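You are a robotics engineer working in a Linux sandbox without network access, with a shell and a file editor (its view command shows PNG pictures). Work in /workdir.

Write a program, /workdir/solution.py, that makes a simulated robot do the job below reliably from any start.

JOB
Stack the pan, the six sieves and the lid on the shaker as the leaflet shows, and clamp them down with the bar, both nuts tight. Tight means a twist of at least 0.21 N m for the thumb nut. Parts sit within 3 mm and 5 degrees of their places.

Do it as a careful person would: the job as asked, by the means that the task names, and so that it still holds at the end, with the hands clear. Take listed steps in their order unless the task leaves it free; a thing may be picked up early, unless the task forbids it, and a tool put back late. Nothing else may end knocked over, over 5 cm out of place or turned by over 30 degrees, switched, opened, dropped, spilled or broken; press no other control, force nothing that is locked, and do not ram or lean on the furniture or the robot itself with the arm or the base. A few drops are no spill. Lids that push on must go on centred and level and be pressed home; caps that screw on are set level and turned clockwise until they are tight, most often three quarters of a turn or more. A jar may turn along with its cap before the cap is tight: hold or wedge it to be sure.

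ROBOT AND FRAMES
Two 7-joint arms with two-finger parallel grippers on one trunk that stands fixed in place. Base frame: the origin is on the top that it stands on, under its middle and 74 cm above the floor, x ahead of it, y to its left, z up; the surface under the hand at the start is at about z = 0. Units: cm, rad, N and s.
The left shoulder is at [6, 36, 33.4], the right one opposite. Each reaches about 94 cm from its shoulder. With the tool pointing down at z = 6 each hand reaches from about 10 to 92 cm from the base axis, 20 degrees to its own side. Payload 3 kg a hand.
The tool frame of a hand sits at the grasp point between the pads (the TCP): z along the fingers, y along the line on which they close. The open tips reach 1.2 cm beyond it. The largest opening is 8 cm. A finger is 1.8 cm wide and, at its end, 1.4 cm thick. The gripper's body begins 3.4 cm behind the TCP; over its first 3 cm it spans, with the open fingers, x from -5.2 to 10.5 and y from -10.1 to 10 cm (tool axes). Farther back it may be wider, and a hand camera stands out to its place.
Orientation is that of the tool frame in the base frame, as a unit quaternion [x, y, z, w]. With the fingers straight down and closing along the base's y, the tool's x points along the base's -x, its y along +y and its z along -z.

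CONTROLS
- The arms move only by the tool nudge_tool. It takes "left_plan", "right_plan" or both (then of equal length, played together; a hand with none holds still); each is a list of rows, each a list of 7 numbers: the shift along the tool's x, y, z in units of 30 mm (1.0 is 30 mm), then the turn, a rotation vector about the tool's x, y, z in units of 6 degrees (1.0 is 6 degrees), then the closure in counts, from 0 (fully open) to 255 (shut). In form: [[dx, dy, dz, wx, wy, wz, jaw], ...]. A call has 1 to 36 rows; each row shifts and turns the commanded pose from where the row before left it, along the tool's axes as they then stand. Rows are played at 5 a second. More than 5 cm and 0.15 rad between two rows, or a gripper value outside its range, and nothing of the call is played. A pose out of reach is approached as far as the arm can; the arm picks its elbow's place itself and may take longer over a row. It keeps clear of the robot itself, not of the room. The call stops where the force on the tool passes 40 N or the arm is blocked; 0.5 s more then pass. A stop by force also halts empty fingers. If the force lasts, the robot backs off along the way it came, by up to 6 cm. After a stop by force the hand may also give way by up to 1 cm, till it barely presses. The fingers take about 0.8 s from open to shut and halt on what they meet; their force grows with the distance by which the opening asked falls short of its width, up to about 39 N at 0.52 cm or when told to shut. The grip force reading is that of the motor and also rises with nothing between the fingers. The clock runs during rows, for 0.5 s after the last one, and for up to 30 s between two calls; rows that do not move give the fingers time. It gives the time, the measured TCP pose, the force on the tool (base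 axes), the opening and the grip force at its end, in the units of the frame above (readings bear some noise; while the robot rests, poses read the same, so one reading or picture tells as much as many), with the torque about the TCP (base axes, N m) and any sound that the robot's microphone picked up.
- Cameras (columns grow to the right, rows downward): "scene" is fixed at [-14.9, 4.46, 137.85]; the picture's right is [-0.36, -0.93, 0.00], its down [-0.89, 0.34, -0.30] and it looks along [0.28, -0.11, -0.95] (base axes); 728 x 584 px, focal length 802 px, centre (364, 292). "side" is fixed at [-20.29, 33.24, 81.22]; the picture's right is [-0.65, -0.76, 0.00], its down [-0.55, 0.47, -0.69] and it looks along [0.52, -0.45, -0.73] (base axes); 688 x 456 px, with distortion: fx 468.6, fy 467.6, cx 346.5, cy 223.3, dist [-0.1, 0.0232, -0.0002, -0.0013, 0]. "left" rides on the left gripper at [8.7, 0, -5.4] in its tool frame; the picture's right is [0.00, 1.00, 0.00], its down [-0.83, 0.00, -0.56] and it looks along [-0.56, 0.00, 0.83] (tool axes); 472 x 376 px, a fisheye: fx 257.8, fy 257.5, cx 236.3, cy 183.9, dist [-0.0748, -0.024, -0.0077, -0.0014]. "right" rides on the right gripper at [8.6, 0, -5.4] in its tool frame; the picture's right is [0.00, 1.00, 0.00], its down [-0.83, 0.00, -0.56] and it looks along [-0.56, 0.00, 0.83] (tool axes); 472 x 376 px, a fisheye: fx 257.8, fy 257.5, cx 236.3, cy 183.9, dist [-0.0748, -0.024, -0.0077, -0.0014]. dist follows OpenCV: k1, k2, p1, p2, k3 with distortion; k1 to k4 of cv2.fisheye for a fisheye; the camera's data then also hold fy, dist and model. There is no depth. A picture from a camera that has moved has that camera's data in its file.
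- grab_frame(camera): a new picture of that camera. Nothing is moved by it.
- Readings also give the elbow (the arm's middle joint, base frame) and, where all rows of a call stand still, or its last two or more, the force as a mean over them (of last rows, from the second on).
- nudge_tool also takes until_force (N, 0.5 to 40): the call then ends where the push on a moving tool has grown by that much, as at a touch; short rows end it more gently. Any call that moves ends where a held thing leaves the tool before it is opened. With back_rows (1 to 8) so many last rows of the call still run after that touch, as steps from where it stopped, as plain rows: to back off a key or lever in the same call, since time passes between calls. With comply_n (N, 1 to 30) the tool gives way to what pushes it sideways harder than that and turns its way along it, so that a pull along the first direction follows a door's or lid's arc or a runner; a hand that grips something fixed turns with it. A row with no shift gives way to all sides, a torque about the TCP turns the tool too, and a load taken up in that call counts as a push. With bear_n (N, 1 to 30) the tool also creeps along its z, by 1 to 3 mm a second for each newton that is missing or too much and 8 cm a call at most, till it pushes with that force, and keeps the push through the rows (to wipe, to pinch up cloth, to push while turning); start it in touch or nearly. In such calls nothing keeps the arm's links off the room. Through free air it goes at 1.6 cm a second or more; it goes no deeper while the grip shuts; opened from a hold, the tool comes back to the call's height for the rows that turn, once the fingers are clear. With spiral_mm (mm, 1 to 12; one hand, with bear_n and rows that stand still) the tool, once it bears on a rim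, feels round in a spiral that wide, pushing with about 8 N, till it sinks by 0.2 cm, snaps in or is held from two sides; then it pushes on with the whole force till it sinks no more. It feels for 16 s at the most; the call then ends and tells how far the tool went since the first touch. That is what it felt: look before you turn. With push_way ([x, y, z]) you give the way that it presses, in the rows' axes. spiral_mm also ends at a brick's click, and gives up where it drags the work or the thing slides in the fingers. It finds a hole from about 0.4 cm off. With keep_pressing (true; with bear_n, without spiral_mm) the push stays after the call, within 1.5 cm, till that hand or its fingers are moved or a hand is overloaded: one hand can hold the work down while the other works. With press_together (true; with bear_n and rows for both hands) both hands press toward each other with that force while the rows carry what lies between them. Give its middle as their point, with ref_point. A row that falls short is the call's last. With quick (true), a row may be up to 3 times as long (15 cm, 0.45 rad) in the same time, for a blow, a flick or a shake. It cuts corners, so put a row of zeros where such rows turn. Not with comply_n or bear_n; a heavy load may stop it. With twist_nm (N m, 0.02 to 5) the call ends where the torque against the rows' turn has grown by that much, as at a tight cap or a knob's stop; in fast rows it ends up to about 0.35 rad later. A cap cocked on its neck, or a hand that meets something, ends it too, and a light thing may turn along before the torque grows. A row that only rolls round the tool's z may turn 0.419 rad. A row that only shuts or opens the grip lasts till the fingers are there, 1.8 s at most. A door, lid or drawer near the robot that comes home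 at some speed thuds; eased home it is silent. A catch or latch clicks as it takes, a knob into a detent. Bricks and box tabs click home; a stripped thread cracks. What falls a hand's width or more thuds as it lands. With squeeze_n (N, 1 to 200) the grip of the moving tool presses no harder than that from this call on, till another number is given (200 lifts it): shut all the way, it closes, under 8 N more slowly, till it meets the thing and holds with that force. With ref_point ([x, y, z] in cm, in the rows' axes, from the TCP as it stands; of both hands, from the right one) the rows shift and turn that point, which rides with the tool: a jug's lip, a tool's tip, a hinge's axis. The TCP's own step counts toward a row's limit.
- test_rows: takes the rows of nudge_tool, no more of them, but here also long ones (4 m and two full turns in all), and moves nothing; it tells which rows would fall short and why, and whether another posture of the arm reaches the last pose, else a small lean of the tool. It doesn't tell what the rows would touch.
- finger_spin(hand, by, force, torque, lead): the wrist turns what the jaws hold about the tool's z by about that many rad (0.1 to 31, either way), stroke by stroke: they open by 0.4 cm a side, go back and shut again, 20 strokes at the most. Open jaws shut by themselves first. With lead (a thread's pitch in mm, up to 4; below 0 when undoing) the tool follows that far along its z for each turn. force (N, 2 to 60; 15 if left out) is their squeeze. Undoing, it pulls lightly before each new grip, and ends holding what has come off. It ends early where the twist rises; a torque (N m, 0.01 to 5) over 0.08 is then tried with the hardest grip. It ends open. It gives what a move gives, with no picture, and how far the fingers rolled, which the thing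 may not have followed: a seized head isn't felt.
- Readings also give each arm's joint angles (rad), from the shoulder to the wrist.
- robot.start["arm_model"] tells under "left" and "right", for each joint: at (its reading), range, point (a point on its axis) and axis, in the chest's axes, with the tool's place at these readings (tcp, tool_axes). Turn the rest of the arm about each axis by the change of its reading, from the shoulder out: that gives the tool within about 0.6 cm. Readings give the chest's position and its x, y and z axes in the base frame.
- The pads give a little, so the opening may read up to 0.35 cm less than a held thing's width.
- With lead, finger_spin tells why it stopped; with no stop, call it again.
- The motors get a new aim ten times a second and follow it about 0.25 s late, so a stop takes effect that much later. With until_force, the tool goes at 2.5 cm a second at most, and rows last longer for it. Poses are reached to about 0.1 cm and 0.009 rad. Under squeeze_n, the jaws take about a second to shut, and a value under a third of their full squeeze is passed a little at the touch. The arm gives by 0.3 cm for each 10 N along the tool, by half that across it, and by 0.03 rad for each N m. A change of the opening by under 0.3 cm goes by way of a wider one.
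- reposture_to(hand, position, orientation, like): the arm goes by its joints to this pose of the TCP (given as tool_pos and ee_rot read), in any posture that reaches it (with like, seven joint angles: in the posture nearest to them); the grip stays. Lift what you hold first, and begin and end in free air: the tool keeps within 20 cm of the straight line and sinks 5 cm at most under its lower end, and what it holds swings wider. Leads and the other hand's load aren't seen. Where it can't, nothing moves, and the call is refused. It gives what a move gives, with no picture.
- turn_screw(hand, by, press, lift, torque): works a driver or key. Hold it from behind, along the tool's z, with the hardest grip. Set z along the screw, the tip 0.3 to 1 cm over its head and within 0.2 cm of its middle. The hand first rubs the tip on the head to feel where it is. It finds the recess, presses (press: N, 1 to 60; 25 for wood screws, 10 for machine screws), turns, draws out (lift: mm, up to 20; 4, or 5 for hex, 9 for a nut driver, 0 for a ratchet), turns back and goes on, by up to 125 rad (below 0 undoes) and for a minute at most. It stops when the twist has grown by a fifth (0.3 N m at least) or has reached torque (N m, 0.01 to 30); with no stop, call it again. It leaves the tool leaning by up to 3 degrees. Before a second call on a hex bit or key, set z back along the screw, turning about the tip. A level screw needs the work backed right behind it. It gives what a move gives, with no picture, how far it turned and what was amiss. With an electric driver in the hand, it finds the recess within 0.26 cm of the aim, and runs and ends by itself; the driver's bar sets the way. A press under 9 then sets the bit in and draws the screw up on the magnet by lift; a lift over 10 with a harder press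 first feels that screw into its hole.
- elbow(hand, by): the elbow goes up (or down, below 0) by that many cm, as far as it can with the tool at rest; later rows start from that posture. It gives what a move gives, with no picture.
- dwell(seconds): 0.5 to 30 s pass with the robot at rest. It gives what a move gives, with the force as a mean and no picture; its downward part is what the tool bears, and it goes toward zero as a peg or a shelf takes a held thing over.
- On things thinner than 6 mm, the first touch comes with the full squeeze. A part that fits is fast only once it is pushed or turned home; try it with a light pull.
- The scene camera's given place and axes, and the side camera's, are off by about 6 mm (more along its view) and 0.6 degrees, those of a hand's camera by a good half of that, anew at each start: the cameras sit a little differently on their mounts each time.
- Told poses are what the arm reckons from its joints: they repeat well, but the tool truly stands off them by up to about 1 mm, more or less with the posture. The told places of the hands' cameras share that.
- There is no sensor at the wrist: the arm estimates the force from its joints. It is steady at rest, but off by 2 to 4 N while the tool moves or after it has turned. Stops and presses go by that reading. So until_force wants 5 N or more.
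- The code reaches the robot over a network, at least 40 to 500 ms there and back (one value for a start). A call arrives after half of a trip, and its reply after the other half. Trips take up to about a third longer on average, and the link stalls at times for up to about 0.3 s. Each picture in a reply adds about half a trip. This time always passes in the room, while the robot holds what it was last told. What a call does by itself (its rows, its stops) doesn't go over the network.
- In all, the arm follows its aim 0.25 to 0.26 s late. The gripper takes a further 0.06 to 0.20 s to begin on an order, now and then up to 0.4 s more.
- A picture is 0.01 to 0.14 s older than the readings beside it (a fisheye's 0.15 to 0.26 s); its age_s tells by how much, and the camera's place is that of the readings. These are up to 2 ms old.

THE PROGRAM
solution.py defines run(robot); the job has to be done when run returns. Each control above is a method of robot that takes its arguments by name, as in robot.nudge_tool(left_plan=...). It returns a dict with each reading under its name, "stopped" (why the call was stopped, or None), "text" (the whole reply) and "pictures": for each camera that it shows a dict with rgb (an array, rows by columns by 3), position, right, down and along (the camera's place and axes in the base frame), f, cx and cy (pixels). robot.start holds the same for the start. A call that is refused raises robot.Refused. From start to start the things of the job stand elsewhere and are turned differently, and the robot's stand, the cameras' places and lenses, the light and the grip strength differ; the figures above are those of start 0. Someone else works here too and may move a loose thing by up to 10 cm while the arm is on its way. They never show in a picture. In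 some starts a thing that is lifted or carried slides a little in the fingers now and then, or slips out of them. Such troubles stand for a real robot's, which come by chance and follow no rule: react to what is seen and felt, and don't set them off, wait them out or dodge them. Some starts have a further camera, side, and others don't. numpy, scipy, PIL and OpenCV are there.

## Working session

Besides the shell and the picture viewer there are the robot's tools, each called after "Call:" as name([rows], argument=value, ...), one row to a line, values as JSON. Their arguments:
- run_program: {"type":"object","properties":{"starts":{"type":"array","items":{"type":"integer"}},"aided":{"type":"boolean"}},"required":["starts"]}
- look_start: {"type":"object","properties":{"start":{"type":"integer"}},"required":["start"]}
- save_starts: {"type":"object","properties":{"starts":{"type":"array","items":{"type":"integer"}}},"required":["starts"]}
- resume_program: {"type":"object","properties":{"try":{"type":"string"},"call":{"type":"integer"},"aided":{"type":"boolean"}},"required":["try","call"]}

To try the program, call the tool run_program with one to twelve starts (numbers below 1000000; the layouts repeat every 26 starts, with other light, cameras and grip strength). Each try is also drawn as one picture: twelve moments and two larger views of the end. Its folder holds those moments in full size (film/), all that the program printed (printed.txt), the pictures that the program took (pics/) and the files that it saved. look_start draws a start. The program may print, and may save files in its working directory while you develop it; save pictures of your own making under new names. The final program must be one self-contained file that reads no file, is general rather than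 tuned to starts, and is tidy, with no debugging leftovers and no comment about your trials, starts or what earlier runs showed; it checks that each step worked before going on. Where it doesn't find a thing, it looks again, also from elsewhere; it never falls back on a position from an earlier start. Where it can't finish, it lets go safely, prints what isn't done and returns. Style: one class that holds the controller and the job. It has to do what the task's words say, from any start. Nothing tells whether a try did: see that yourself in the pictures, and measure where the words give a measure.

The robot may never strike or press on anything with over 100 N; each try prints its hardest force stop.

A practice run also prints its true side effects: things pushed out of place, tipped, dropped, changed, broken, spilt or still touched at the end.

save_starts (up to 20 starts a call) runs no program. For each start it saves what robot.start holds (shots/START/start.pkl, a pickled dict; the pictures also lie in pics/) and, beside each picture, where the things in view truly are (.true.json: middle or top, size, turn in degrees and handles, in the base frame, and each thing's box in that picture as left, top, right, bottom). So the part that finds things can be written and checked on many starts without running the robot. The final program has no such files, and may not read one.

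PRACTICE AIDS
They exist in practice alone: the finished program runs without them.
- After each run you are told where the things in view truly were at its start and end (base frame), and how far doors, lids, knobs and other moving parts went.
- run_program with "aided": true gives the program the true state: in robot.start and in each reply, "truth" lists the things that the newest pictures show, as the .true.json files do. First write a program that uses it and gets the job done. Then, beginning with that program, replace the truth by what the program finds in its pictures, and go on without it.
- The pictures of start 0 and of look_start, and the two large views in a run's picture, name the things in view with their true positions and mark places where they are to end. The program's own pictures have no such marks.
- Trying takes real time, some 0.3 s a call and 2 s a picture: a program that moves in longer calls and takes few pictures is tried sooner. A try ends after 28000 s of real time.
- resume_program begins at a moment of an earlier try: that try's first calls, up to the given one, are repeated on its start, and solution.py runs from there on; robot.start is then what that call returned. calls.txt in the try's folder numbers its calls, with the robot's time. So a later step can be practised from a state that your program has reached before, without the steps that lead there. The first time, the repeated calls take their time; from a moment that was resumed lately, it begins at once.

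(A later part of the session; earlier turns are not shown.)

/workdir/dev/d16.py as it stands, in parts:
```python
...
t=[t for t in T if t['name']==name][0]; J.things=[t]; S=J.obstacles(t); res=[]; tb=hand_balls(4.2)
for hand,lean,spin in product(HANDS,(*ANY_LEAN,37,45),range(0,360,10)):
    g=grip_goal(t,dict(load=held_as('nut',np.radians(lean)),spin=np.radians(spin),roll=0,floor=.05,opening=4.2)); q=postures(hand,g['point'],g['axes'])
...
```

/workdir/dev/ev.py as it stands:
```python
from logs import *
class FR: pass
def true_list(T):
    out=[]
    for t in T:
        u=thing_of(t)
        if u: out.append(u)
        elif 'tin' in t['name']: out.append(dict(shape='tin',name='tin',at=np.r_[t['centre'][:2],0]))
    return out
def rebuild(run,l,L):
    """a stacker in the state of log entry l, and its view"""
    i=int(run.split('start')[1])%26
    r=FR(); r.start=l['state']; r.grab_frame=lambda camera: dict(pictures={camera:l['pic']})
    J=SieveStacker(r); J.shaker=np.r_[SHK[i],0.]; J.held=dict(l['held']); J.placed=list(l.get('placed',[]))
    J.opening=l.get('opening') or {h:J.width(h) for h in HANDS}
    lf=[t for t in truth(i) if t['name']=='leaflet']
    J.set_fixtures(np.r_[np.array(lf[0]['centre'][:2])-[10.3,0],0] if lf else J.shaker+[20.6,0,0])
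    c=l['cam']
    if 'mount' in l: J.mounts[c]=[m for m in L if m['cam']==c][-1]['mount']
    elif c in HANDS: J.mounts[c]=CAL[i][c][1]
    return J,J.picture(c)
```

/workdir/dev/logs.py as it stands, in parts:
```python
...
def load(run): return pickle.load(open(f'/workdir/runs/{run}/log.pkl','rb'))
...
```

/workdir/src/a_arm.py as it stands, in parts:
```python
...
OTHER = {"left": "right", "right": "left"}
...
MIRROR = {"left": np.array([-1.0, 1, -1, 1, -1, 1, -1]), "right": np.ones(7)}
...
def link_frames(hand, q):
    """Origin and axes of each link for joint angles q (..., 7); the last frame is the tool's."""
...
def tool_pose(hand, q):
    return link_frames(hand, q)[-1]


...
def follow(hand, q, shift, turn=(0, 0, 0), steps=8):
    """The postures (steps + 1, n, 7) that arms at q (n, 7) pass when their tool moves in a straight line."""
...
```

```bash
cd /workdir/dev; cat mc.py lib.py d17.py; python d16.py 0 nut
```

```text
from ev import *
def pts_(t):
    if t['shape'] in('bar','rest'):
        h=(7.7,1.6) if t['shape']=='bar' else (4.6,2.5)
        P=np.array([(x*h[0],y*h[1],0) for x in np.linspace(-1,1,15) for y in(-1,0,1)]); return t['at']*[1,1,0]+P@t['axes'].T
    return t['at']*[1,1,0]+SHAPES[t['shape']]['radius']*rot_z(np.linspace(0,6.28,30))[:,:,0]
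def stacker(sh,leaf):
    st={}
    for h in HANDS:
        p,a=tool_pose(h,PARKED); st.update({h+'_joint angles':PARKED,h+'_tool_pos':p,h+'_ee_rot':Rotation.from_matrix(a).as_quat(),h+'_width':8})
    r=FR(); r.start=st; J=SieveStacker(r); J.shaker=np.r_[sh,0.]; J.set_fixtures(np.array(leaf)); return J
def layout(seed,tight=True):
    g=np.random.default_rng(seed); sh=np.array(SHK[g.integers(26)],float)
    leaf=np.r_[sh+[g.uniform(18.6,21.6),g.uniform(-8,8)],g.uniform(-.04,.07)]
    J=stacker(sh,leaf)
    box=[solid(np.r_[sh,0],(*BOX_HALF,BOX_TOP)),solid(np.r_[sh,0],(1,10,1))]; lf=[solid(np.r_[leaf[:2],0]+rot_z(leaf[2])[:,0]*10,(10,21,5),0,rot_z(leaf[2]))]
    T=[dict(shape='rest',name='rest',at=np.r_[sh+[12,23.5],0],axes=rot_z(np.pi/2))]
    for n in ['bar','nut','nut','pan',*SIEVES,'lid']:
        for _ in range(10000):
            lo,hi=([-18,-15],[24,40]) if n=='bar' else ([-24,-40],[25,8]) if n=='nut' else ([-25,-40],[24,42])
            t=dict(shape=shape_of(n),name=n,at=np.r_[sh+g.uniform(lo,hi),0],axes=rot_z(g.uniform(0,6.28)*(n=='bar')),votes={},blur=.1,sightings=5,misses=0,reads=0)
            P=pts_(t)
            if t['at'][0]<10 or not -47<t['at'][1]<75 or min(np.hypot(*(t['at'][:2]-[6,y])) for y in(36,-36))<19 or np.hypot(*t['at'][:2])<13: continue
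            if distance(P,box).min()>.5 and distance(P,lf).min()>2.3 and min(np.linalg.norm(P[:,None]-pts_(u),axis=2).min() for u in T)>2.4: break
        T.append(t)
    J.things=T; return J
def trial(seed):
    J=layout(seed); out=[]
    for name,off in STEPS:
        t=[t for t in J.things if t['name']==name][0]
        w=next(J.pick_ways(t,name,off),None)
        if w is None: out.append((seed,name,(t['at'][:2]-J.shaker[:2]).round(1).tolist(),round(np.degrees(np.arctan2(t['axes'][1,0],t['axes'][0,0]))),J.shaker[:2].tolist()))
        J.forget(t); J.placed.append(name)
    return out
if __name__=='__main__':
    from multiprocessing import Pool
    a,b=map(int,sys.argv[1:3]); t0=time.time()
    with Pool(2) as p: R=p.map(trial,range(a,b),1)
    for r in R:
        for x in r: print(x)
    print(sum(map(bool,R)),'of',len(R),time.time()-t0)
import sys,pickle,time,json,glob
sys.path[:0]=['/workdir']
exec(''.join(open(f).read() for f in sorted(glob.glob('/workdir/src/[a-y]_*.py'))))
from mont import mont
np.set_printoptions(precision=2,suppress=True,linewidth=170)
def start(i): return pickle.load(open(f'/workdir/shots/{i}/start.pkl','rb'))
def truth(i):
    T=[]
    for j in (i,i+26):
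      for f in sorted(glob.glob(f'/workdir/shots/{j}/pics/*.true.json')):
        for t in json.load(open(f))['things']:
            if not any(u['name']==t['name'] and u['centre']==t['centre'] for u in T): T.append(t)
    return T
SHK={0:(31,-8.5),1:(31,1.5),2:(31,-8.5),3:(31,-3.5),4:(31,-3.5),5:(31,-3.5),6:(31,-3.5),7:(31,6.5),8:(31,6.5),9:(31,-3.5),10:(31,6.5),11:(31,-3.5),12:(26,6.5),13:(31,16.5),14:(31,6.5),15:(31,46.5),16:(31,6.5),17:(31,-3.5),18:(31,16.5),19:(31,6.5),20:(31,6.5),21:(31,26.5),22:(26,31.5),23:(31,-3.5),24:(31,-8.5),25:(26,1.5)}
from logs import *
def rep(h,q,oq):
    c,r,l=arm_balls(h,q,hand_balls(4.2)); o,orr,ol=arm_balls(OTHER[h],oq,hand_balls(8))
    D=np.linalg.norm(c[:,None]-o,axis=2)-r[:,None]-orr; idx=np.dstack(np.unravel_index(np.argsort(D,axis=None)[:3],D.shape))[0]
    F=np.linalg.norm(c[:,None]-FOOT_BALLS[:,:3],axis=2)-r[:,None]-FOOT_BALLS[:,3]; F[l<3]=99; i,j=np.unravel_index(F.argmin(),F.shape)
    print(tool_pose(h,q)[0],q,'foot',F.min().round(1),l[i],c[i])
    for i,j in idx: print('     ',D[i,j].round(1),'link',l[i],c[i],r[i],'other',ol[j],o[j],orr[j])
L=load('038_start0'); s=L[36]['state']; q=np.array(s['left_joint angles']); oq=np.array(s['right_joint angles']); print(oq)
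rep('left',q,oq); rep('left',follow('left',q[None],[0,0,-3.5])[-1,0],oq); rep('left',follow('left',q[None],[0,0,-16])[-1,0],oq)
L=load('037_start66')
for k,l in enumerate(L):
    if 66<l['call']<76:
        s=l['state']; print(k,l['call']); rep('right',np.array(s['right_joint angles']),np.array(s['left_joint angles']))
[31.  -8.5] {'name': 'leaflet', 'centre': [61.9, -7.8, 13.3], 'size': [42.0, 19.3, 26.5], 'yaw': -91.0, 'tilt': 0, 'foot_top_z': [0.0, 26.5], 'box': [43, 106, 334, 296]}
[('nut', array([ 17.4, -30.1,   0. ])), ('nut', array([ 57.3, -34.3,   0. ])), ('rest', array([43., 15.,  0.]))]
[ 17.4 -30.1   0. ] [] False
[ 57.3 -34.3   0. ] [('right', np.float64(3.4), array([ 22., 100.]), array([ 0.,  0., 28.])), ('right', np.float64(3.4), array([ 22., 100.]), array([ 0.,  0., 28.])), ('right', np.float64(3.4), array([22., 90.]), array([ 0.,  0., 28.]))] True
0.14 left 30 230 [-2.29 -0.91 -2.6   1.88  0.23  0.19 -1.34] other 4.5 self 37.0 foot 0.2 strain 4.8
-0.03 left 30 180 [-2.3  -1.03 -2.59  1.53  0.02  0.86 -1.96] other 4.0 self 40.1 foot -0.0 strain 4.7
-0.06 left 30 190 [ 0.91  0.96  0.46  1.61  0.21  0.74 -1.92] other 3.6 self 39.4 foot 0.3 strain 0.3
-0.13 left 30 200 [ 0.89  0.93  0.48  1.69  0.26  0.61 -1.81] other 3.6 self 38.7 foot 0.4 strain 0.3
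-0.18 left 30 210 [ 0.89  0.91  0.49  1.76  0.31  0.47 -1.7 ] other 3.5 self 38.1 foot 0.4 strain 0.3
-0.19 left -55 0 [1.15 1.11 0.05 1.24 0.84 1.37 0.74] other 7.0 self 41.4 foot -0.1 strain 0.5
-0.27 left 30 240 [ 0.95  0.87  0.48  1.9   0.47  0.09 -1.34] other 3.3 self 36.6 foot -0.3 strain 0.4
-0.29 left 30 220 [-2.24 -0.89 -2.65  1.82  0.37  0.34 -1.6 ] other 3.3 self 37.5 foot 0.3 strain 5.3
-0.47 left 30 170 [ 0.82  1.09  0.61  1.43 -0.11  1.   -2.03] other 4.1 self 40.8 foot -0.5 strain 0.4
-0.55 left -55 350 [ 1.64  1.46 -0.96  0.99  1.64  1.95  0.6 ] other 5.4 self 42.2 foot -0.6 strain 2.7
0.14 right 30 190 [ 0.5   0.64 -0.26  2.62 -2.71 -0.47 -0.37] other 45.3 self 8.9 foot 0.3 strain 6.0
-0.03 right 30 180 [ 0.43  0.64 -0.3   2.65 -2.58 -0.47 -0.44] other 46.3 self 8.8 foot -0.0 strain 4.9
-0.19 right -55 0 [-0.14  0.4   0.3   2.86  0.06  0.85  0.13] other 45.7 self 7.0 foot -0.1 strain 0.4
-0.19 right -55 10 [ 2.01 -0.96 -2.2   2.77 -0.9   1.26  0.82] other 50.0 self 7.0 foot 0.1 strain 3.3
-0.19 right -55 20 [-1.36  1.46  1.04  2.71 -1.21  1.79  1.  ] other 49.0 self 7.0 foot 0.1 strain 2.2
-0.47 right 30 170 [ 0.33  0.63 -0.31  2.68 -2.48 -0.47 -0.48] other 46.0 self 8.7 foot -0.5 strain 4.2
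-0.55 right -55 350 [ 0.28  0.38 -0.08  2.86  0.43  0.88 -0.08] other 45.9 self 7.0 foot -0.6 strain 0.5
-0.58 right 22 210 [ 0.99  0.6  -0.68  2.78 -2.29 -0.39 -1.06] other 38.2 self 8.0 foot -0.6 strain 3.4
-0.62 right 22 170 [-2.64 -0.55  2.61  2.85 -2.1  -0.38 -0.91] other 46.6 self 7.7 foot -0.6 strain 9.0
-0.62 right 22 200 [ 0.89  0.6  -0.66  2.79 -2.24 -0.41 -1.02] other 40.2 self 8.0 foot -0.6 strain 3.4
```

```bash
cd /workdir/dev; sed -i 's/(\*ANY_LEAN,37,45)/(*ANY_LEAN,34,-50,-60,-65,-70,-75)/' d16.py; python d16.py 0 nut; python d17.py | head -30; ls ../runs | head -80
```

```text
[31.  -8.5] {'name': 'leaflet', 'centre': [61.9, -7.8, 13.3], 'size': [42.0, 19.3, 26.5], 'yaw': -91.0, 'tilt': 0, 'foot_top_z': [0.0, 26.5], 'box': [43, 106, 334, 296]}
[('nut', array([ 17.4, -30.1,   0. ])), ('nut', array([ 57.3, -34.3,   0. ])), ('rest', array([43., 15.,  0.]))]
[ 17.4 -30.1   0. ] [] False
[ 57.3 -34.3   0. ] [('right', np.float64(3.4), array([ 22., 100.]), array([ 0.,  0., 28.])), ('right', np.float64(3.4), array([ 22., 100.]), array([ 0.,  0., 28.])), ('right', np.float64(3.4), array([22., 90.]), array([ 0.,  0., 28.]))] True
0.14 left 30 230 [-2.29 -0.91 -2.6   1.88  0.23  0.19 -1.34] other 4.5 self 37.0 foot 0.2 strain 4.8
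-0.03 left 30 180 [-2.3  -1.03 -2.59  1.53  0.02  0.86 -1.96] other 4.0 self 40.1 foot -0.0 strain 4.7
-0.06 left 30 190 [ 0.91  0.96  0.46  1.61  0.21  0.74 -1.92] other 3.6 self 39.4 foot 0.3 strain 0.3
-0.13 left 30 200 [ 0.89  0.93  0.48  1.69  0.26  0.61 -1.81] other 3.6 self 38.7 foot 0.4 strain 0.3
-0.18 left 30 210 [ 0.89  0.91  0.49  1.76  0.31  0.47 -1.7 ] other 3.5 self 38.1 foot 0.4 strain 0.3
-0.19 left -55 0 [1.15 1.11 0.05 1.24 0.84 1.37 0.74] other 7.0 self 41.4 foot -0.1 strain 0.5
-0.27 left 30 240 [ 0.95  0.87  0.48  1.9   0.47  0.09 -1.34] other 3.3 self 36.6 foot -0.3 strain 0.4
-0.29 left 30 220 [-2.24 -0.89 -2.65  1.82  0.37  0.34 -1.6 ] other 3.3 self 37.5 foot 0.3 strain 5.3
-0.47 left 30 170 [ 0.82  1.09  0.61  1.43 -0.11  1.   -2.03] other 4.1 self 40.8 foot -0.5 strain 0.4
-0.55 left -55 350 [ 1.64  1.46 -0.96  0.99  1.64  1.95  0.6 ] other 5.4 self 42.2 foot -0.6 strain 2.7
0.14 right 30 190 [ 0.5   0.64 -0.26  2.62 -2.71 -0.47 -0.37] other 45.3 self 8.9 foot 0.3 strain 6.0
-0.03 right 30 180 [ 0.43  0.64 -0.3   2.65 -2.58 -0.47 -0.44] other 46.3 self 8.8 foot -0.0 strain 4.9
-0.19 right -55 0 [-0.14  0.4   0.3   2.86  0.06  0.85  0.13] other 45.7 self 7.0 foot -0.1 strain 0.4
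-0.19 right -55 10 [ 2.01 -0.96 -2.2   2.77 -0.9   1.26  0.82] other 50.0 self 7.0 foot 0.1 strain 3.3
-0.19 right -55 20 [-1.36  1.46  1.04  2.71 -1.21  1.79  1.  ] other 49.0 self 7.0 foot 0.1 strain 2.2
-0.47 right 30 170 [ 0.33  0.63 -0.31  2.68 -2.48 -0.47 -0.48] other 46.0 self 8.7 foot -0.5 strain 4.2
-0.55 right -55 350 [ 0.28  0.38 -0.08  2.86  0.43  0.88 -0.08] other 45.9 self 7.0 foot -0.6 strain 0.5
-0.58 right 22 210 [ 0.99  0.6  -0.68  2.78 -2.29 -0.39 -1.06] other 38.2 self 8.0 foot -0.6 strain 3.4
-0.62 right 22 170 [-2.64 -0.55  2.61  2.85 -2.1  -0.38 -0.91] other 46.6 self 7.7 foot -0.6 strain 9.0
-0.62 right 22 200 [ 0.89  0.6  -0.66  2.79 -2.24 -0.41 -1.02] other 40.2 self 8.0 foot -0.6 strain 3.4
[ 0.01 -0.8   0.    1.6  -0.01  2.34  0.  ]
[ 17.63 -30.17  17.61] [ 0.55  0.67  0.85  1.98 -0.08  0.41 -0.99] foot 1.4 6 [ 15.38 -28.49  17.35]
      4.1 link 4 [ 14.17 -16.01  36.52] 5.4 other 1 [  5.95 -29.    33.4 ] 6.2
      4.6 link 6 [ 14.8  -21.72  25.77] 3.0 other 1 [  5.95 -29.    33.4 ] 6.2
      5.1 link 6 [ 16.56 -20.85  28.89] 2.8 other 1 [  5.95 -29.    33.4 ] 6.2
[ 17.63 -30.17  14.11] [ 0.59  0.73  0.79  1.97 -0.1   0.36 -1.  ] foot 0.4 6 [ 15.38 -28.49  13.85]
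      3.7 link 4 [ 14.15 -16.06  33.05] 5.4 other 1 [  5.95 -29.    33.4 ] 6.2
      5.4 link 6 [ 17.1  -30.03  21.16] 1.6 other 0 [  6.  -36.   19.4] 5.7
      5.8 link 6 [ 17.87 -30.67  21.16] 1.6 other 0 [  6.  -36.   19.4] 5.7
[ 17.63 -30.17   1.61] [ 0.72  0.98  0.64  1.88 -0.18  0.19 -1.04] foot 0.3 6 [ 15.38 -28.49   1.35]
      7.9 link 4 [ 13.95 -16.45  20.79] 5.4 other 1 [  5.95 -29.    33.4 ] 6.2
      9.0 link 6 [ 17.74 -29.26  10.39] 1.6 other 0 [  6.  -36.   19.4] 5.7
      9.3 link 6 [ 17.1  -30.03   8.66] 1.6 other 0 [  6.  -36.   19.4] 5.7
17 67
[15.79 26.86 30.1 ] [ 0.68  0.35  0.68  1.84  0.36  1.   -1.67] foot 9.9 6 [16.59 29.55 29.84]
      2.7 link 6 [15.42 26.45 37.14] 1.6 other 1 [ 5.98 29.   33.4 ] 6.2
      2.8 link 6 [15.76 27.39 37.14] 1.6 other 1 [ 5.98 29.   33.4 ] 6.2
      3.4 link 6 [14.7  24.28 29.83] 0.9 other 1 [ 5.98 29.   33.4 ] 6.2
18 69
[15.78 26.8   9.07] [ 0.76  0.72  0.6   1.91  0.26  0.61 -1.76] foot 0.9 6 [16.59 29.48  8.81]
      2.0 link 4 [15.4  19.38 31.76] 5.4 other 1 [ 5.98 29.   33.4 ] 6.2
      6.2 link 6 [15.78 27.33 16.12] 1.6 other 0 [ 6.  36.  19.4] 5.7
      6.2 link 5 [18.62 17.31 29.58] 5.2 other 1 [ 5.98 29.   33.4 ] 6.2
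003_start20
004_start20
005_start4
006_start4
008_start4
009_start4
010_start4
011_start4
012_start4
013_start4
014_start4
015_start4
016_start4
017_start4
018_start0
018_start15
018_start22
018_start5
019_start0
020_start0
021_start4
022_start1
022_start4
022_start5
023_start1
024_start0
024_start14
024_start15
024_start21
024_start22
024_start25
024_start7
024_start8
025_start22
026_start22
027_start22
028_start22
029_start10
029_start11
029_start12
029_start13
029_start2
029_start3
029_start6
029_start9
030_start10
030_start11
030_start16
030_start17
030_start18
030_start19
030_start20
030_start23
030_start24
031_start17
032_start18
033_start18
034_start18
035_start17
036_start17
037_start53
037_start57
037_start63
037_start64
037_start65
037_start66
037_start67
037_start69
037_start70
037_start73
037_start74
037_start77
038_start0
038_start1
038_start2
038_start3
038_start4
038_start6
038_start7
038_start8
```

```bash
cd /workdir/runs; ls 038_start0; cat 038_start0/printed.txt | head -20; grep -n -i -E "stopped|meet|force" 038_start0/moves.txt | head -20; cat ../dev/w.py
```

```text
calls.txt
film
film.png
log.pkl
moves.txt
pics
printed.txt
solution.py
SOUND 51 ['heard: thud']
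OUT pan shaker 0 [31. -8. 31.] -> [ 3.3 -1.7  7.3] rel [ 3. -2.] tilt 11 ODD 17
SOUND 85 ['heard: thud']
OUT green top -45 [ 21. -46.  30.] -> [-0.2  0.   1.3] rel [-10. -37.] tilt 0  28
NOTAKE nut 101; OUT nut lift 22 [ 57. -34.   7.] -> [0.1 0.1 0.9] rel [ 26. -26.] tilt 0  32
SOUND 115 ['heard: thud']
OUT lid move 0 [ 46. -24.  31.] -> [-2.4  2.5  1.6] rel [ 12. -13.] tilt 0  36
LIMIT 124
STOP stopped in row 3 (left hand): the arm was blocked; the commanded pose is now the measured  124 nudge [17.53, -30.26, 14.08]
NOTAKE nut 125; OUT nut real ? [ 17. -30.  18.] -> [-0.1  0.   0.9] rel [-13. -22.] tilt 0  39
NOTAKE orange 143; OUT orange lift 0 [32. 19.  9.] -> [0.  0.1 1.3] rel [ 1. 28.] tilt 0  43
NOTAKE purple 160; OUT purple lift 0 [ 18. -13.   4.] -> [-0.  -0.1  1.3] rel [-13.  -4.] tilt 0  47
SOUND 178 ['heard: thud']
OUT bar move 0 [46.  5. 29.] -> [-6.7  3.2  0.6] rel [ 8. 17.] tilt 180 ODD 51
SOUND 207 ['heard: thud']
OUT blue move 0 [20. 15. 30.] -> [ 1.5 -3.5  1.3] rel [-9. 20.] tilt 0  59
SOUND 224 ['heard: thud']
OUT red top 0 [ 35. -34.  16.] -> [0.1 0.  1.3] rel [  4. -25.] tilt 0  63
NOTAKE yellow 235; OUT yellow real ? [ 53. -20.  16.] -> [-7.2  7.1  1.3] rel [15. -4.] tilt 0  67
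SOUND 251 ['heard: thud']
204:124 nudge l [17.53, -30.26, 14.08] w 4.21 F [-0.7, 0.4, -0.4] t260 dt4.6 stopped in row 3 (left hand): the arm was blocked; the commanded pose is now the measured  ["left hand out of reach, approached as far as the arm can: row 2 (row 2: the arm would meet the robot's body; short by 1.0 cm and 0.0 rad)", 'the left wrist leant on something, up to 59 N']
206:!! STOP stopped in row 3 (left hand): the arm was blocked; the commanded pose is now the measured  124 nudge [17.53, -30.26, 14.08]


# ======== DEV WRAPPER
import pickle, time, traceback, sys
np.set_printoptions(precision=2, suppress=True, linewidth=170)
LOG=[]; MOV=open('moves.txt','w'); KEY=[]
def say(*a): print(*a,file=MOV,flush=True)
def key(*a): say('!!',*a); print(*a)
class Spy:
    def __init__(s,r): s.r=r; s.start=r.start; s.Refused=r.Refused; s.clock=0; s.n=0; s.truth=None
    def __getattr__(s,n):
        def f(**k):
            s.n+=1
            try: o=getattr(s.r,n)(**k)
            except s.Refused as e:
                say(s.n,'REFUSED',n,e,{a:np.round(b,2) if isinstance(b,list) else b for a,b in k.items() if 'plan' not in a}); s.bad=s.__dict__.get('bad',0)+1
                if s.bad>200: raise SystemExit
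                raise
            if n!='grab_frame':
                h=k.get('hand') or ('left' if 'left_plan' in k else 'right')
                t=[l for l in o['text'].split('\n') if not l.startswith(('left_','right_','chest','clock','hardest press','stops so far')) and 'joints allow' not in l and not l.startswith('stopped in')]
                x=f" dq{abs(np.array(o[h+'_joint angles'])-k['like']).max():.2f}" if 'like' in k else ''
                say(s.n,n[:5],h[0],o[h+'_tool_pos'],'w',o[h+'_width'],'F',o[h+'_force'],f"t{o['clock']:.0f} dt{o['clock']-s.clock:.1f}"+x,(o['stopped'] or '')[:90],t or ''); s.clock=o['clock']
                if 'out of reach' in o['text']: key('LIMIT',s.n)
                if o['stopped'] and 'until_force' not in k and 'twist_nm' not in k and n!='finger_spin': key('DROP' if 'left the tool' in o['stopped'] else 'STOP '+o['stopped'][:90],s.n,n[:5],o[h+'_tool_pos'])
                if any(w in o['text'] for w in('thud','crack','click')): key('SOUND',s.n,t)
            else: s.last=o
            return o
        return f
def brief(t): return f"{t.get('name') or '?'}{t['at'][:2].round(1)}"
def plain(d): return d and {k:v for k,v in d.items() if k!='thing'}
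class Dev(SieveStacker):
    def picture(s,c):
        v=super().picture(c); r=s.robot.last; tag=sys._getframe(1).f_code.co_name
        if tag=='look': tag=sys._getframe(2).f_code.co_name
        LOG.append(dict(cam=c,tag=tag,call=s.robot.n,pic=r['pictures'][c],state={k:x for k,x in s.state.items() if k not in('pictures','truth')},truth=r.get('truth'),aim=dict(s.aim),held={h:plain(x) for h,x in s.held.items()},shaker=s.shaker,shaker_for=dict(s.shaker_for),mount=s.mounts[c].copy(),things=[dict(t) for t in s.things],placed=list(s.placed),opening=dict(s.opening)))
        say(s.robot.n,'PIC',len(LOG)-1,c,tag); return v
    def tru(s,name,at):
        T=[t for t in LOG[-1]['truth'] or [] if name in t['name'] and 'rest' not in t['name']]
        if not T: return ''
        t=min(T,key=lambda t:np.linalg.norm(t['centre']-at)); return f"TRUE-fit {(t['centre']-at).round(2)} tilt {t.get('tilt')}"
    def note(s,v):
        a=list(s.things); super().note(v)
        say('   note +',[brief(t) for t in s.things if not any(t is u for u in a)],'-',[brief(t) for t in a if not s.knows(t)])
    def locate_shaker(s):
        o=super().locate_shaker(); say('SHAKER',o,s.shaker_for,s.mounts,[brief(t) for t in s.things]); return o
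    def find(s,n):
        t=super().find(n); say('FIND',n,t and brief(t),t and t.get('votes'),t and t.get('misses')); return t
    def reach(s,w):
        t0=time.process_time(); w=super().reach(w); who=sys._getframe(1).f_code.co_name
        say('REACH',who,w and (w['hand'],w['point'],'lean',w.get('load') and round(np.degrees(w['load']['lean'])),w.get('direct'),w['back'],round(w['cost'],1)),f'cpu {time.process_time()-t0:.1f}')
        if not w and who!='calibrate_hand': key('NOREACH',who,s.robot.n)
        return w
    def examine(s,h,t):
        o=super().examine(h,t); say('EXAMINE',o,brief(t),t['at'],s.tru(t['name'] or 'sieve',t['at']+t['axes'][:,2]*SHAPES[t['shape']]['height']/2)); return o
    def take(s,t,w):
        n=t['name']; o=super().take(t,w); say('TAKE',n,o)
        if not o: print('NOTAKE',n,s.robot.n,end='; '); say('!! NOTAKE',n)
        return o
    def drag(s,h,t,w):
        a=t['at'].copy(); super().drag(h,t,w); key('DRAG',t['name'],s.robot.n,a,w['pull'],t['at'],'lean',w['load']['lean'])
    def check_load(s,h,v):
        a=dict(s.held[h]); super().check_load(h,v); b=s.held[h]; tp,ta=s.pose(h)
        say('LOAD match',round(b['match'],2),'slid',b['at']-a['at'],np.degrees(turn_between(a['axes'],b['axes'])),s.tru(b['thing']['name'],tp+ta@(b['at']+b['axes'][:,2]*SHAPES[b['shape']]['height']/2)))
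        if abs(b['at']-a['at']).max()>0.25: key('SLID',b['thing']['name'],s.robot.n,b['at']-a['at'],np.degrees(turn_between(a['axes'],b['axes'])).round(0))
    def aim_at_seat(s,h,n,off,v):
        at=super().aim_at_seat(h,n,off,v); say('AIM',n,at,at-s.seat_place(h,n,off)); return at
    def feel_for_seat(s,h,p,c):
        n=s.robot.n; o=super().feel_for_seat(h,p,c); say('TOUCH',o,s.pose(h)[0]-p)
        if s.robot.n>n+2: key('FELT',s.robot.n,(s.robot.n-n)//3+1,o,s.pose(h)[0]-p)
        return o
    def inspect_seat(s,h,n,at,*a):
        p,ok=super().inspect_seat(h,n,at,*a)
        m=p and (p['at']-at,'tilt',round(np.degrees(np.arccos(min(p['axes'][2,2],1))),1),'match',round(p['match'],2))
        say('INSPECT',n,round(ok,2),m,s.tru(n,at+UP*SHAPES[shape_of(n)]['height']/2))
        if ok>1 and n!='nut': key('UNSEATED',n,s.robot.n,m)
        return p,ok
    def set_aside(s,h,*a):
        if s.held[h]: key('ASIDE',s.held[h]['thing']['name'],s.robot.n)
        return super().set_aside(h,*a)
    def wring(s,*a):
        o=super().wring(*a); s.tw=getattr(s,'tw',[])+[round(float(o),2)]; say('WRING',o); return o
    def screw_down(s,*a):
        s.tw=[]; s.sp=[]; o=super().screw_down(*a); key('NUT',o,s.sp,s.tw); return o
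    def spin(s,*a,**k):
        o=super().spin(*a,**k); s.sp.append(round(o[0])); return o
def run(robot):
    J=Dev(Spy(robot)); t0=time.process_time()
    if PREP: PREP(J)
    try: J.run()
    except Exception: key(traceback.format_exc()[-1200:])
    finally:
        key('clock',round(J.state['clock']),'calls',J.robot.n,'pics',len(LOG),'cpu',round(time.process_time()-t0))
        pickle.dump(LOG,open('log.pkl','wb'))
PREP=None
_ff=fit_fallen
def fit_fallen(views,shape,centre):
    fit=_ff(views,shape,centre); mid=middle_of(fit)
    T=[t for l in LOG[-4:] for t in l['truth'] or []]; t=T and min(T[::-1],key=lambda t:np.linalg.norm(t['centre']-mid))
    key('FALLEN','ok' if stands(fit) else 'WRONG',fit['shape'],mid.round(1),'tilt',round(np.degrees(np.arccos(min(fit['axes'][2,2],1)))),round(fit['match'],2),'pic',len(LOG),*(('TRUE',t['name'],(t['centre']-mid).round(1),t['tilt']) if t else ()))
    return fit
```

```bash
cd /workdir/dev; cat > d18.py <<'E'
from logs import *
L=load('038_start0')
for k in range(30,42):
    l=L[k]; s=l['state']; print(k,l['call'],[x for x in l if x not in('state',)], s['stopped'], s['left_tool_pos'], s['left_force'], s['left_moment'], s['right_force'],s['right_joint angles'])
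E
python d18.py; cat logs.py
```

```text
30 103 ['cam', 'tag', 'call', 'pic', 'truth', 'aim', 'held', 'shaker', 'shaker_for', 'mount', 'things', 'placed', 'opening'] None [19.71, 35.98, 73.33] [0.3, 0.8, 0.2] [0.02, 0.06, -0.05] [0.4, 1.8, 0.2] [-0.438, -0.021, 0.356, 2.19, 0.421, 1.108, -2.044]
31 105 ['cam', 'tag', 'call', 'pic', 'truth', 'aim', 'held', 'shaker', 'shaker_for', 'mount', 'things', 'placed', 'opening'] None [19.7, 35.98, 73.33] [0.6, 1.6, 0.0] [-0.04, 0.07, -0.02] [-0.5, 5.5, 6.8] [-0.003, -0.803, 0.002, 1.602, 0.0, 2.337, -0.003]
32 107 ['cam', 'tag', 'call', 'pic', 'truth', 'aim', 'held', 'shaker', 'shaker_for', 'mount', 'things', 'placed', 'opening'] None [19.7, 35.98, 73.33] [0.7, 1.1, -0.4] [-0.05, 0.17, -0.02] [0.0, 5.5, 9.8] [-0.283, -0.443, 0.55, 2.525, 0.264, 1.021, 0.6]
33 109 ['cam', 'tag', 'call', 'pic', 'truth', 'aim', 'held', 'shaker', 'shaker_for', 'mount', 'things', 'placed', 'opening'] None [19.7, 35.98, 73.33] [0.8, 1.2, -0.8] [-0.08, 0.12, -0.05] [0.8, 5.9, 9.9] [-0.353, 0.148, 0.602, 2.669, -0.244, 0.365, 0.991]
34 117 ['cam', 'tag', 'call', 'pic', 'truth', 'aim', 'held', 'shaker', 'shaker_for', 'mount', 'things', 'placed', 'opening'] None [19.7, 35.98, 73.33] [0.8, 1.0, -0.6] [-0.03, 0.12, -0.08] [2.0, -0.8, 0.0] [-0.15, -0.679, 0.668, 2.587, 0.436, 1.159, 0.74]
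35 119 ['cam', 'tag', 'call', 'pic', 'truth', 'aim', 'held', 'shaker', 'shaker_for', 'mount', 'things', 'placed', 'opening'] None [19.71, 35.97, 73.33] [0.9, 1.0, -0.8] [0.0, 0.05, -0.06] [3.5, -1.4, -3.5] [0.007, -0.803, -0.002, 1.602, -0.003, 2.337, 0.003]
36 123 ['cam', 'tag', 'call', 'pic', 'truth', 'aim', 'held', 'shaker', 'shaker_for', 'mount', 'things', 'placed', 'opening'] None [17.5, -30.19, 17.66] [-0.5, 0.1, 0.5] [0.52, -0.44, -0.3] [1.9, -0.3, -0.5] [0.007, -0.801, 0.0, 1.6, -0.005, 2.339, 0.003]
37 127 ['cam', 'tag', 'call', 'pic', 'truth', 'aim', 'held', 'shaker', 'shaker_for', 'mount', 'things', 'placed', 'opening'] None [17.48, -30.15, 17.55] [-1.9, 0.7, -2.1] [0.36, -0.47, -0.27] [1.9, 0.4, -2.9] [0.007, -0.801, 0.0, 1.6, -0.005, 2.339, 0.003]
38 132 ['cam', 'tag', 'call', 'pic', 'truth', 'aim', 'held', 'shaker', 'shaker_for', 'mount', 'things', 'placed', 'opening'] None [19.79, 35.92, 73.3] [0.0, 1.0, -1.1] [-0.13, 0.07, -0.04] [1.8, -1.6, -1.0] [0.007, -0.801, 0.0, 1.6, -0.005, 2.339, 0.003]
39 134 ['cam', 'tag', 'call', 'pic', 'truth', 'aim', 'held', 'shaker', 'shaker_for', 'mount', 'things', 'placed', 'opening'] None [19.77, 35.94, 73.3] [0.6, 0.1, -0.9] [-0.04, 0.18, 0.01] [2.4, -6.4, -9.7] [0.897, 0.225, 0.251, 1.866, -0.068, 1.058, -1.443]
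40 136 ['cam', 'tag', 'call', 'pic', 'truth', 'aim', 'held', 'shaker', 'shaker_for', 'mount', 'things', 'placed', 'opening'] None [19.78, 35.92, 73.31] [0.6, 0.9, -0.9] [-0.12, 0.14, 0.02] [3.5, -4.6, -10.2] [0.949, 0.55, 0.187, 1.976, -0.171, 0.627, -1.37]
41 145 ['cam', 'tag', 'call', 'pic', 'truth', 'aim', 'held', 'shaker', 'shaker_for', 'mount', 'things', 'placed', 'opening'] None [19.78, 35.92, 73.3] [0.7, 0.8, -1.0] [-0.06, 0.15, -0.06] [-2.1, -1.0, -2.1] [0.88, 0.222, 0.271, 1.871, -0.072, 1.056, -1.44]
from lib import *
def load(run): return pickle.load(open(f'/workdir/runs/{run}/log.pkl','rb'))
def crop(l,at,half=80,K=3,gamma=.7,draw=None,v=None):
    v=v or as_view(l['pic']); im=cv2.resize(l['pic']['rgb'][:,:,::-1],None,fx=K,fy=K,interpolation=cv2.INTER_CUBIC)
    im=(255*(im/255.)**gamma).astype(np.uint8)
    for P,col in draw or []:
        for u in (project(v,P)+.5)*K-.5: cv2.circle(im,(int(round(u[0])),int(round(u[1]))),0,col,-1)
    u=(project(v,np.array(at,float))*K).astype(int); H=half*K; im=cv2.copyMakeBorder(im,H+400,H+400,H+400,H+400,0)
    return im[u[1]+400:u[1]+400+2*H,u[0]+400:u[0]+400+2*H]
def tr(l,name,near=None):
    T=[t for t in l['truth'] if name in t['name'] and not (name=='bar' and 'rest' in t['name'])]
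    if not T: return None
    near=l['state'][l['cam']+'_tool_pos'] if near is None and l['cam'] in HANDS else near
    return min(T,key=lambda t:np.linalg.norm(np.array(t['centre'])-near)) if near is not None else T[0]
CAL=pickle.load(open('/workdir/dev/calib.pkl','rb'))
def view(run,l):
    v=as_view(l['pic']); return remounted(v,CAL[int(run.split('start')[1])][l['cam']][1]) if l['cam'] in HANDS else v
def thing_of(t):
    n=t['name']; c=np.array(t['centre'],float)
    shape={'catch pan':'pan','sieve lid':'lid','thumb nut':'nut','clamp bar':'bar','bar rest':'rest'}.get(n,'sieve' if n.endswith(' sieve') else None)
    if not shape: return None
    z=c[2]-SHAPES[shape]['height']/2
    return dict(shape=shape,name=n.split()[0] if shape=='sieve' else shape,at=np.r_[c[:2],z if z>.2 else 0],axes=rot_z(np.radians(t['yaw'])) if shape in('bar','rest') else np.eye(3),tilt=t.get('tilt'))
def pts(v,t): return t['at']+seen_outline(v,t)[0]@t['axes'].T
```

```bash
cd /workdir/runs; sed -n 196,212p 038_start0/moves.txt | cut -c1-330; grep -n -B12 -A8 "leant" 037_start66/moves.txt | cut -c1-330; grep -l "leant" */moves.txt; grep -h -o "the [a-z]* [a-z]* leant[^']*" */moves.txt | sort | uniq -c
```

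```text
!! OUT lid move 0 [ 46. -24.  31.] -> [-2.4  2.5  1.6] rel [ 12. -13.] tilt 0  36
FIND nut nut[ 17.5 -30.2] {} 0
120 repos l [47.63, 3.27, 52.11] w 6.99 F [-1.9, 0.6, -1.0] t252 dt4.6 dq0.05  
121 repos l [27.43, -30.19, 27.57] w 6.99 F [-1.5, 1.9, -1.1] t254 dt2.1 dq0.00  
122 repos l [17.5, -30.19, 17.66] w 6.99 F [-0.5, 0.1, 0.5] t256 dt2.0 dq0.01  
REACH run ('left', array([ 17.5 , -30.24,   1.6 ]), 'lean', 30, False, array([ 0.,  0., 16.]), np.float64(4.5)) cpu 0.2
123 PIC 36 left take
   note + [] - []
124 nudge l [17.53, -30.26, 14.08] w 4.21 F [-0.7, 0.4, -0.4] t260 dt4.6 stopped in row 3 (left hand): the arm was blocked; the commanded pose is now the measured  ["left hand out of reach, approached as far as the arm can: row 2 (row 2: the arm would meet the robot's body; short by 1.0 cm and 0.0 rad)", 'the left wrist leant on
!! LIMIT 124
!! STOP stopped in row 3 (left hand): the arm was blocked; the commanded pose is now the measured  124 nudge [17.53, -30.26, 14.08]
125 nudge l [17.48, -30.15, 17.55] w 4.21 F [-1.9, 0.7, -2.1] t261 dt1.1  ['the left wrist leant on something, up to 9 N']
TAKE nut False
!! NOTAKE nut
126 dwell r [19.72, -36.0, 73.35] w 3.3 F [2.5, 0.2, -2.7] t263 dt2.1  
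127 PIC 37 left run
   note + [] - []
101-63 nudge l [30.91, 6.6, 31.06] w 7.05 F [-0.3, -0.7, -0.6] t148 dt2.9  
102-FIND purple purple[15.8 26.9] {None: np.float64(0.0), 'purple': np.float64(0.9923153659601429)} 0
103-64 repos l [19.7, 36.06, 73.35] w 7.05 F [1.7, 0.3, 0.3] t151 dt3.4 dq0.00  
104-65 repos r [39.42, -2.13, 55.74] w 7.0 F [4.5, 2.0, 1.4] t154 dt2.4 dq0.01  
105-66 repos r [15.85, 26.83, 30.06] w 7.0 F [3.9, 2.9, -1.9] t156 dt2.3 dq0.00  
106-REACH fetch ('right', array([15.81, 26.86,  2.1 ]), 'lean', 30, False, array([ 0.,  0., 28.]), np.float64(3.8)) cpu 0.5
107-67 PIC 17 right take
108-   note + [] - []
109-68 nudge r [15.8, 26.82, 9.13] w 7.7 F [5.3, 4.9, -2.3] t160 dt4.3  
110-69 PIC 18 right examine
111-   note + [] - []
112-EXAMINE True purple[15.5 26.9] [15.47 26.95  0.  ] 
113:70 nudge r [15.3, 26.92, 9.24] w 7.7 F [4.9, 2.8, -3.1] t165 dt4.5 stopped in row 1 (right hand): the arm was blocked (hand on something outside); the comman ['the right wrist leant on something, up to 37 N']
114-!! STOP stopped in row 1 (right hand): the arm was blocked (hand on something outside); the comman 70 nudge [15.3, 26.92, 9.24]
115:71 nudge r [15.2, 26.92, 8.66] w 7.7 F [1.1, -0.4, 1.5] t166 dt1.5  ["right hand out of reach, approached as far as the arm can: row 2 (row 2: the arm would meet the robot's body; short by 0.4 cm and 0.0 rad)", 'the right wrist leant on something, up to 13 N']
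116-!! LIMIT 71
117:72 nudge r [15.23, 26.9, 8.84] w 7.7 F [-1.1, 1.6, 0.5] t168 dt1.4 stopped in row 1 (right hand): the arm was blocked (hand on something outside); the comman ['the right wrist leant on something, up to 27 N']
118-!! STOP stopped in row 1 (right hand): the arm was blocked (hand on something outside); the comman 72 nudge [15.23, 26.9, 8.84]
119:73 nudge r [15.17, 26.88, 8.92] w 7.7 F [-0.2, 0.1, 2.0] t169 dt1.3 stopped in row 2 (right hand): the arm was blocked; the commanded pose is now the measured ['the right wrist leant on something, up to 13 N']
120-!! STOP stopped in row 2 (right hand): the arm was blocked; the commanded pose is now the measured 73 nudge [15.17, 26.88, 8.92]
121-TAKE purple False
122-!! NOTAKE purple
123-FIND purple purple[15.5 26.9] {None: np.float64(0.0), 'purple': np.float64(0.9987192276600239)} 1
124-74 repos r [25.46, 26.94, 28.11] w 7.7 F [-0.6, 0.9, 2.4] t172 dt2.6 dq0.00  
125-75 repos r [15.51, 26.93, 18.1] w 7.7 F [0.6, 0.7, 2.7] t173 dt1.7 dq0.02  
126-REACH fetch ('right', array([15.47, 26.95,  2.1 ]), 'lean', 30, False, array([ 0.,  0., 16.]), np.float64(3.4)) cpu 0.1
127-76 PIC 19 right take
037_start66/moves.txt
038_start0/moves.txt
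040_start3/moves.txt
      1 the left wrist leant on something, up to 59 N
      1 the left wrist leant on something, up to 9 N
      2 the right wrist leant on something, up to 13 N
      1 the right wrist leant on something, up to 19 N
      1 the right wrist leant on something, up to 27 N
      1 the right wrist leant on something, up to 29 N
      1 the right wrist leant on something, up to 35 N
      1 the right wrist leant on something, up to 37 N
      1 the right wrist leant on something, up to 4 N
      1 the right wrist leant on something, up to 58 N
```

```bash
cd /workdir/runs; grep -n "meet the robot" */moves.txt | cut -c1-260 | head -40; sed -n 120,128p 038_start0/calls.txt | cut -c1-400
```

```text
024_start25/moves.txt:171:108 nudge l [13.43, -25.38, 8.57] w 7.71 F [3.5, 1.6, -2.9] t205 dt2.7  ["left hand out of reach, approached as far as the arm can: row 1 (row 1: the arm would meet the robot's body; short by 1.2 cm and 0.0 rad)"]
024_start25/moves.txt:172:109 nudge l [13.43, -25.37, 8.57] w 7.71 F [0.1, -0.3, -0.2] t206 dt0.9  ["left hand out of reach, approached as far as the arm can: row 1 (row 1: the arm would meet the robot's body; short by 0.5 cm and 0.0 rad)"]
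024_start25/moves.txt:186:116 nudge l [13.35, -25.42, 8.71] w 7.71 F [-0.2, 0.1, -0.4] t216 dt2.6  ["left hand out of reach, approached as far as the arm can: row 1 (row 1: the arm would meet the robot's body; short by 1.3 cm and 0.0 rad)"]
024_start25/moves.txt:187:117 nudge l [13.36, -25.42, 8.72] w 7.71 F [-0.2, 0.2, -0.2] t217 dt0.9  ["left hand out of reach, approached as far as the arm can: row 1 (row 1: the arm would meet the robot's body; short by 0.5 cm and 0.0 rad)"]
035_start17/moves.txt:18:12 nudge r [33.39, -14.14, 12.32] w 0.0 F [-0.9, 0.7, -2.7] t727 dt1.9  ["right hand out of reach, approached as far as the arm can: row 1 (row 1: the arm would meet the robot's body; short by 1.0 cm and 0.0 rad)"]
037_start66/moves.txt:115:71 nudge r [15.2, 26.92, 8.66] w 7.7 F [1.1, -0.4, 1.5] t166 dt1.5  ["right hand out of reach, approached as far as the arm can: row 2 (row 2: the arm would meet the robot's body; short by 0.4 cm and 0.0 rad)", 'the right wrist leant 
038_start0/moves.txt:204:124 nudge l [17.53, -30.26, 14.08] w 4.21 F [-0.7, 0.4, -0.4] t260 dt4.6 stopped in row 3 (left hand): the arm was blocked; the commanded pose is now the measured  ["left hand out of reach, approached as far as the arm can: row 2 (row 
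120 251.5 s reposture_to
121 253.6 s reposture_to
122 255.6 s reposture_to
123 255.8 s grab_frame
124 260.2 s nudge_tool
125 261.3 s nudge_tool
126 263.4 s dwell
127 263.6 s grab_frame
128 267.1 s reposture_to
```

```bash
cd /workdir/dev; cat > d18.py <<'E'
from logs import *
def cyl(o,a,y0,y1,r):
    t=np.linspace(0,6.283,72); P=[]
    for y in np.linspace(y0,y1,14): P.append(np.c_[r*np.cos(t),y+0*t,r*np.sin(t)])
    for rr in np.linspace(0,r,6): P.append(np.c_[rr*np.cos(t),y1+0*t,rr*np.sin(t)])
    return o+np.concatenate(P)@a.T
def rep(h,q,oq):
    o,a=link_frames(h,q)[4]; o2,a2=link_frames(OTHER[h],oq)[1]
    s,s2=MIRROR[h][0],MIRROR[OTHER[h]][0]
    A=cyl(o,a,0,13*s,5.2); B=cyl(o2,a2,0,12.9*s2,5.5)
    D=np.linalg.norm(A[:,None]-B,axis=2); i,j=np.unravel_index(D.argmin(),D.shape)
    print(tool_pose(h,q)[0],'gap',D.min().round(1),(A[i]-o)@a,(B[j]-o2)@a2,'wrist',o,'yaxis',a[:,1]*s,'z',a[:,2])
L=load('038_start0'); s=L[36]['state']; q=np.array(s['left_joint angles']); oq=np.array(s['right_joint angles'])
for d in (0,2,3.5,5): rep('left',follow('left',q[None],[0,0,-d])[-1,0],oq)
L=load('037_start66'); s=L[18]['state']; q=np.array(s['right_joint angles']); oq=np.array(s['left_joint angles'])
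for d in (0,.25,.5): rep('right',follow('right',q[None],[-d,0.1,0.1])[-1,0],oq)
E
python d18.py; grep -n -B6 -A3 leant ../runs/040_start3/moves.txt | cut -c1-250 | head -40
```

```text
[ 17.63 -30.17  17.61] gap 1.1 [ -2.73 -13.     4.42] [ 5.48 12.9  -0.49] wrist [ 21.25 -14.35  33.18] yaxis [-0.88 -0.21  0.42] z [-0.16 -0.71 -0.69]
[ 17.63 -30.17  15.61] gap 0.9 [ -3.8  -13.     3.55] [ 5.31 12.9  -1.44] wrist [ 21.23 -14.35  31.19] yaxis [-0.88 -0.21  0.42] z [-0.17 -0.69 -0.71]
[ 17.63 -30.17  14.11] gap 0.9 [ -4.1 -13.    3.2] [ 4.97 12.9  -2.36] wrist [ 21.21 -14.36  29.7 ] yaxis [-0.88 -0.21  0.42] z [-0.18 -0.67 -0.72]
[ 17.63 -30.17  12.61] gap 0.9 [ -3.47 -13.     3.87] [ 2.47 12.9  -3.64] wrist [ 21.18 -14.37  28.21] yaxis [-0.88 -0.22  0.42] z [-0.19 -0.65 -0.73]
[15.78 26.9   9.17] gap 0.1 [ 0.64 13.    4.11] [  1.79 -11.91  -5.2 ] wrist [21.26 15.71 27.9 ] yaxis [-0.73  0.47  0.49] z [-0.1   0.64 -0.76]
[15.53 26.9   9.17] gap 0.2 [-0.23 13.    2.07] [  3.48 -12.9   -4.26] wrist [21.03 15.7  27.89] yaxis [-0.73  0.47  0.49] z [-0.11  0.64 -0.76]
[15.28 26.9   9.17] gap 0.2 [-0.88 13.    2.99] [  3.09 -11.91  -4.55] wrist [20.79 15.69 27.88] yaxis [-0.73  0.46  0.49] z [-0.11  0.64 -0.76]
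244-156 repos r [32.98, 12.35, 30.11] w 5.85 F [-2.0, -0.4, 2.6] t415 dt2.6 dq0.10  
245-REACH set_aside ('right', array([32.99, 12.33,  2.11]), 'lean', None, None, array([ 0.,  0., 28.]), np.float64(2.6)) cpu 0.1
246-157 PIC 35 right set_aside
247-   note + [] - ['nut[42.8  6.1]']
248-LOAD match 0.48 slid [-0.16  0.    0.13] [-0.    1.32  0.  ] TRUE-fit [ 0.03 -0.14  0.08] tilt 179
249-158 nudge r [33.14, 12.09, 6.69] w 5.85 F [-4.5, -1.1, 2.5] t420 dt4.3  
250:159 nudge r [33.1, 12.6, 5.74] w 5.85 F [1.2, 0.4, 0.6] t421 dt1.6 stopped in row 4 (right hand): the arm was blocked; the commanded pose is now the measured ['the right wrist leant on something, up to 35 N']
251:160 nudge r [32.95, 12.39, 3.37] w 5.85 F [1.2, -0.8, -0.4] t426 dt4.5 stopped in row 18 (right hand): the arm was blocked (hand on something outside); the comma ['the right wrist leant on something, up to 19 N']
252:161 nudge r [32.95, 12.4, 3.38] w 7.64 F [1.2, -1.0, -0.4] t427 dt1.3  ['the right wrist leant on something, up to 4 N']
253:162 nudge r [32.84, 12.37, 3.68] w 7.64 F [0.4, 0.1, -1.0] t428 dt1.1 stopped in row 2 (right hand): the arm was blocked; the commanded pose is now the measured ['the right wrist leant on something, up to 29 N']
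254-!! STOP stopped in row 2 (right hand): the arm was blocked; the commanded pose is now the measured 162 nudge [32.84, 12.37, 3.68]
255:163 repos r [33.22, 13.28, 5.69] w 7.64 F [1.2, -0.3, -1.5] t430 dt1.4 dq0.87 stopped (right hand): the arm was blocked; the commanded pose is now the measured one ['the right wrist leant on something, up to 58 N', 'stopped (right hand): the arm 
256-!! STOP stopped (right hand): the arm was blocked; the commanded pose is now the measured one 163 repos [33.22, 13.28, 5.69]
257-164 repos r [47.66, -4.92, 46.77] w 7.64 F [1.2, 0.2, -2.0] t432 dt2.5 dq0.03  
258-165 repos r [19.7, -36.02, 73.31] w 7.64 F [0.3, 0.7, 0.2] t434 dt2.4 dq0.00  
```

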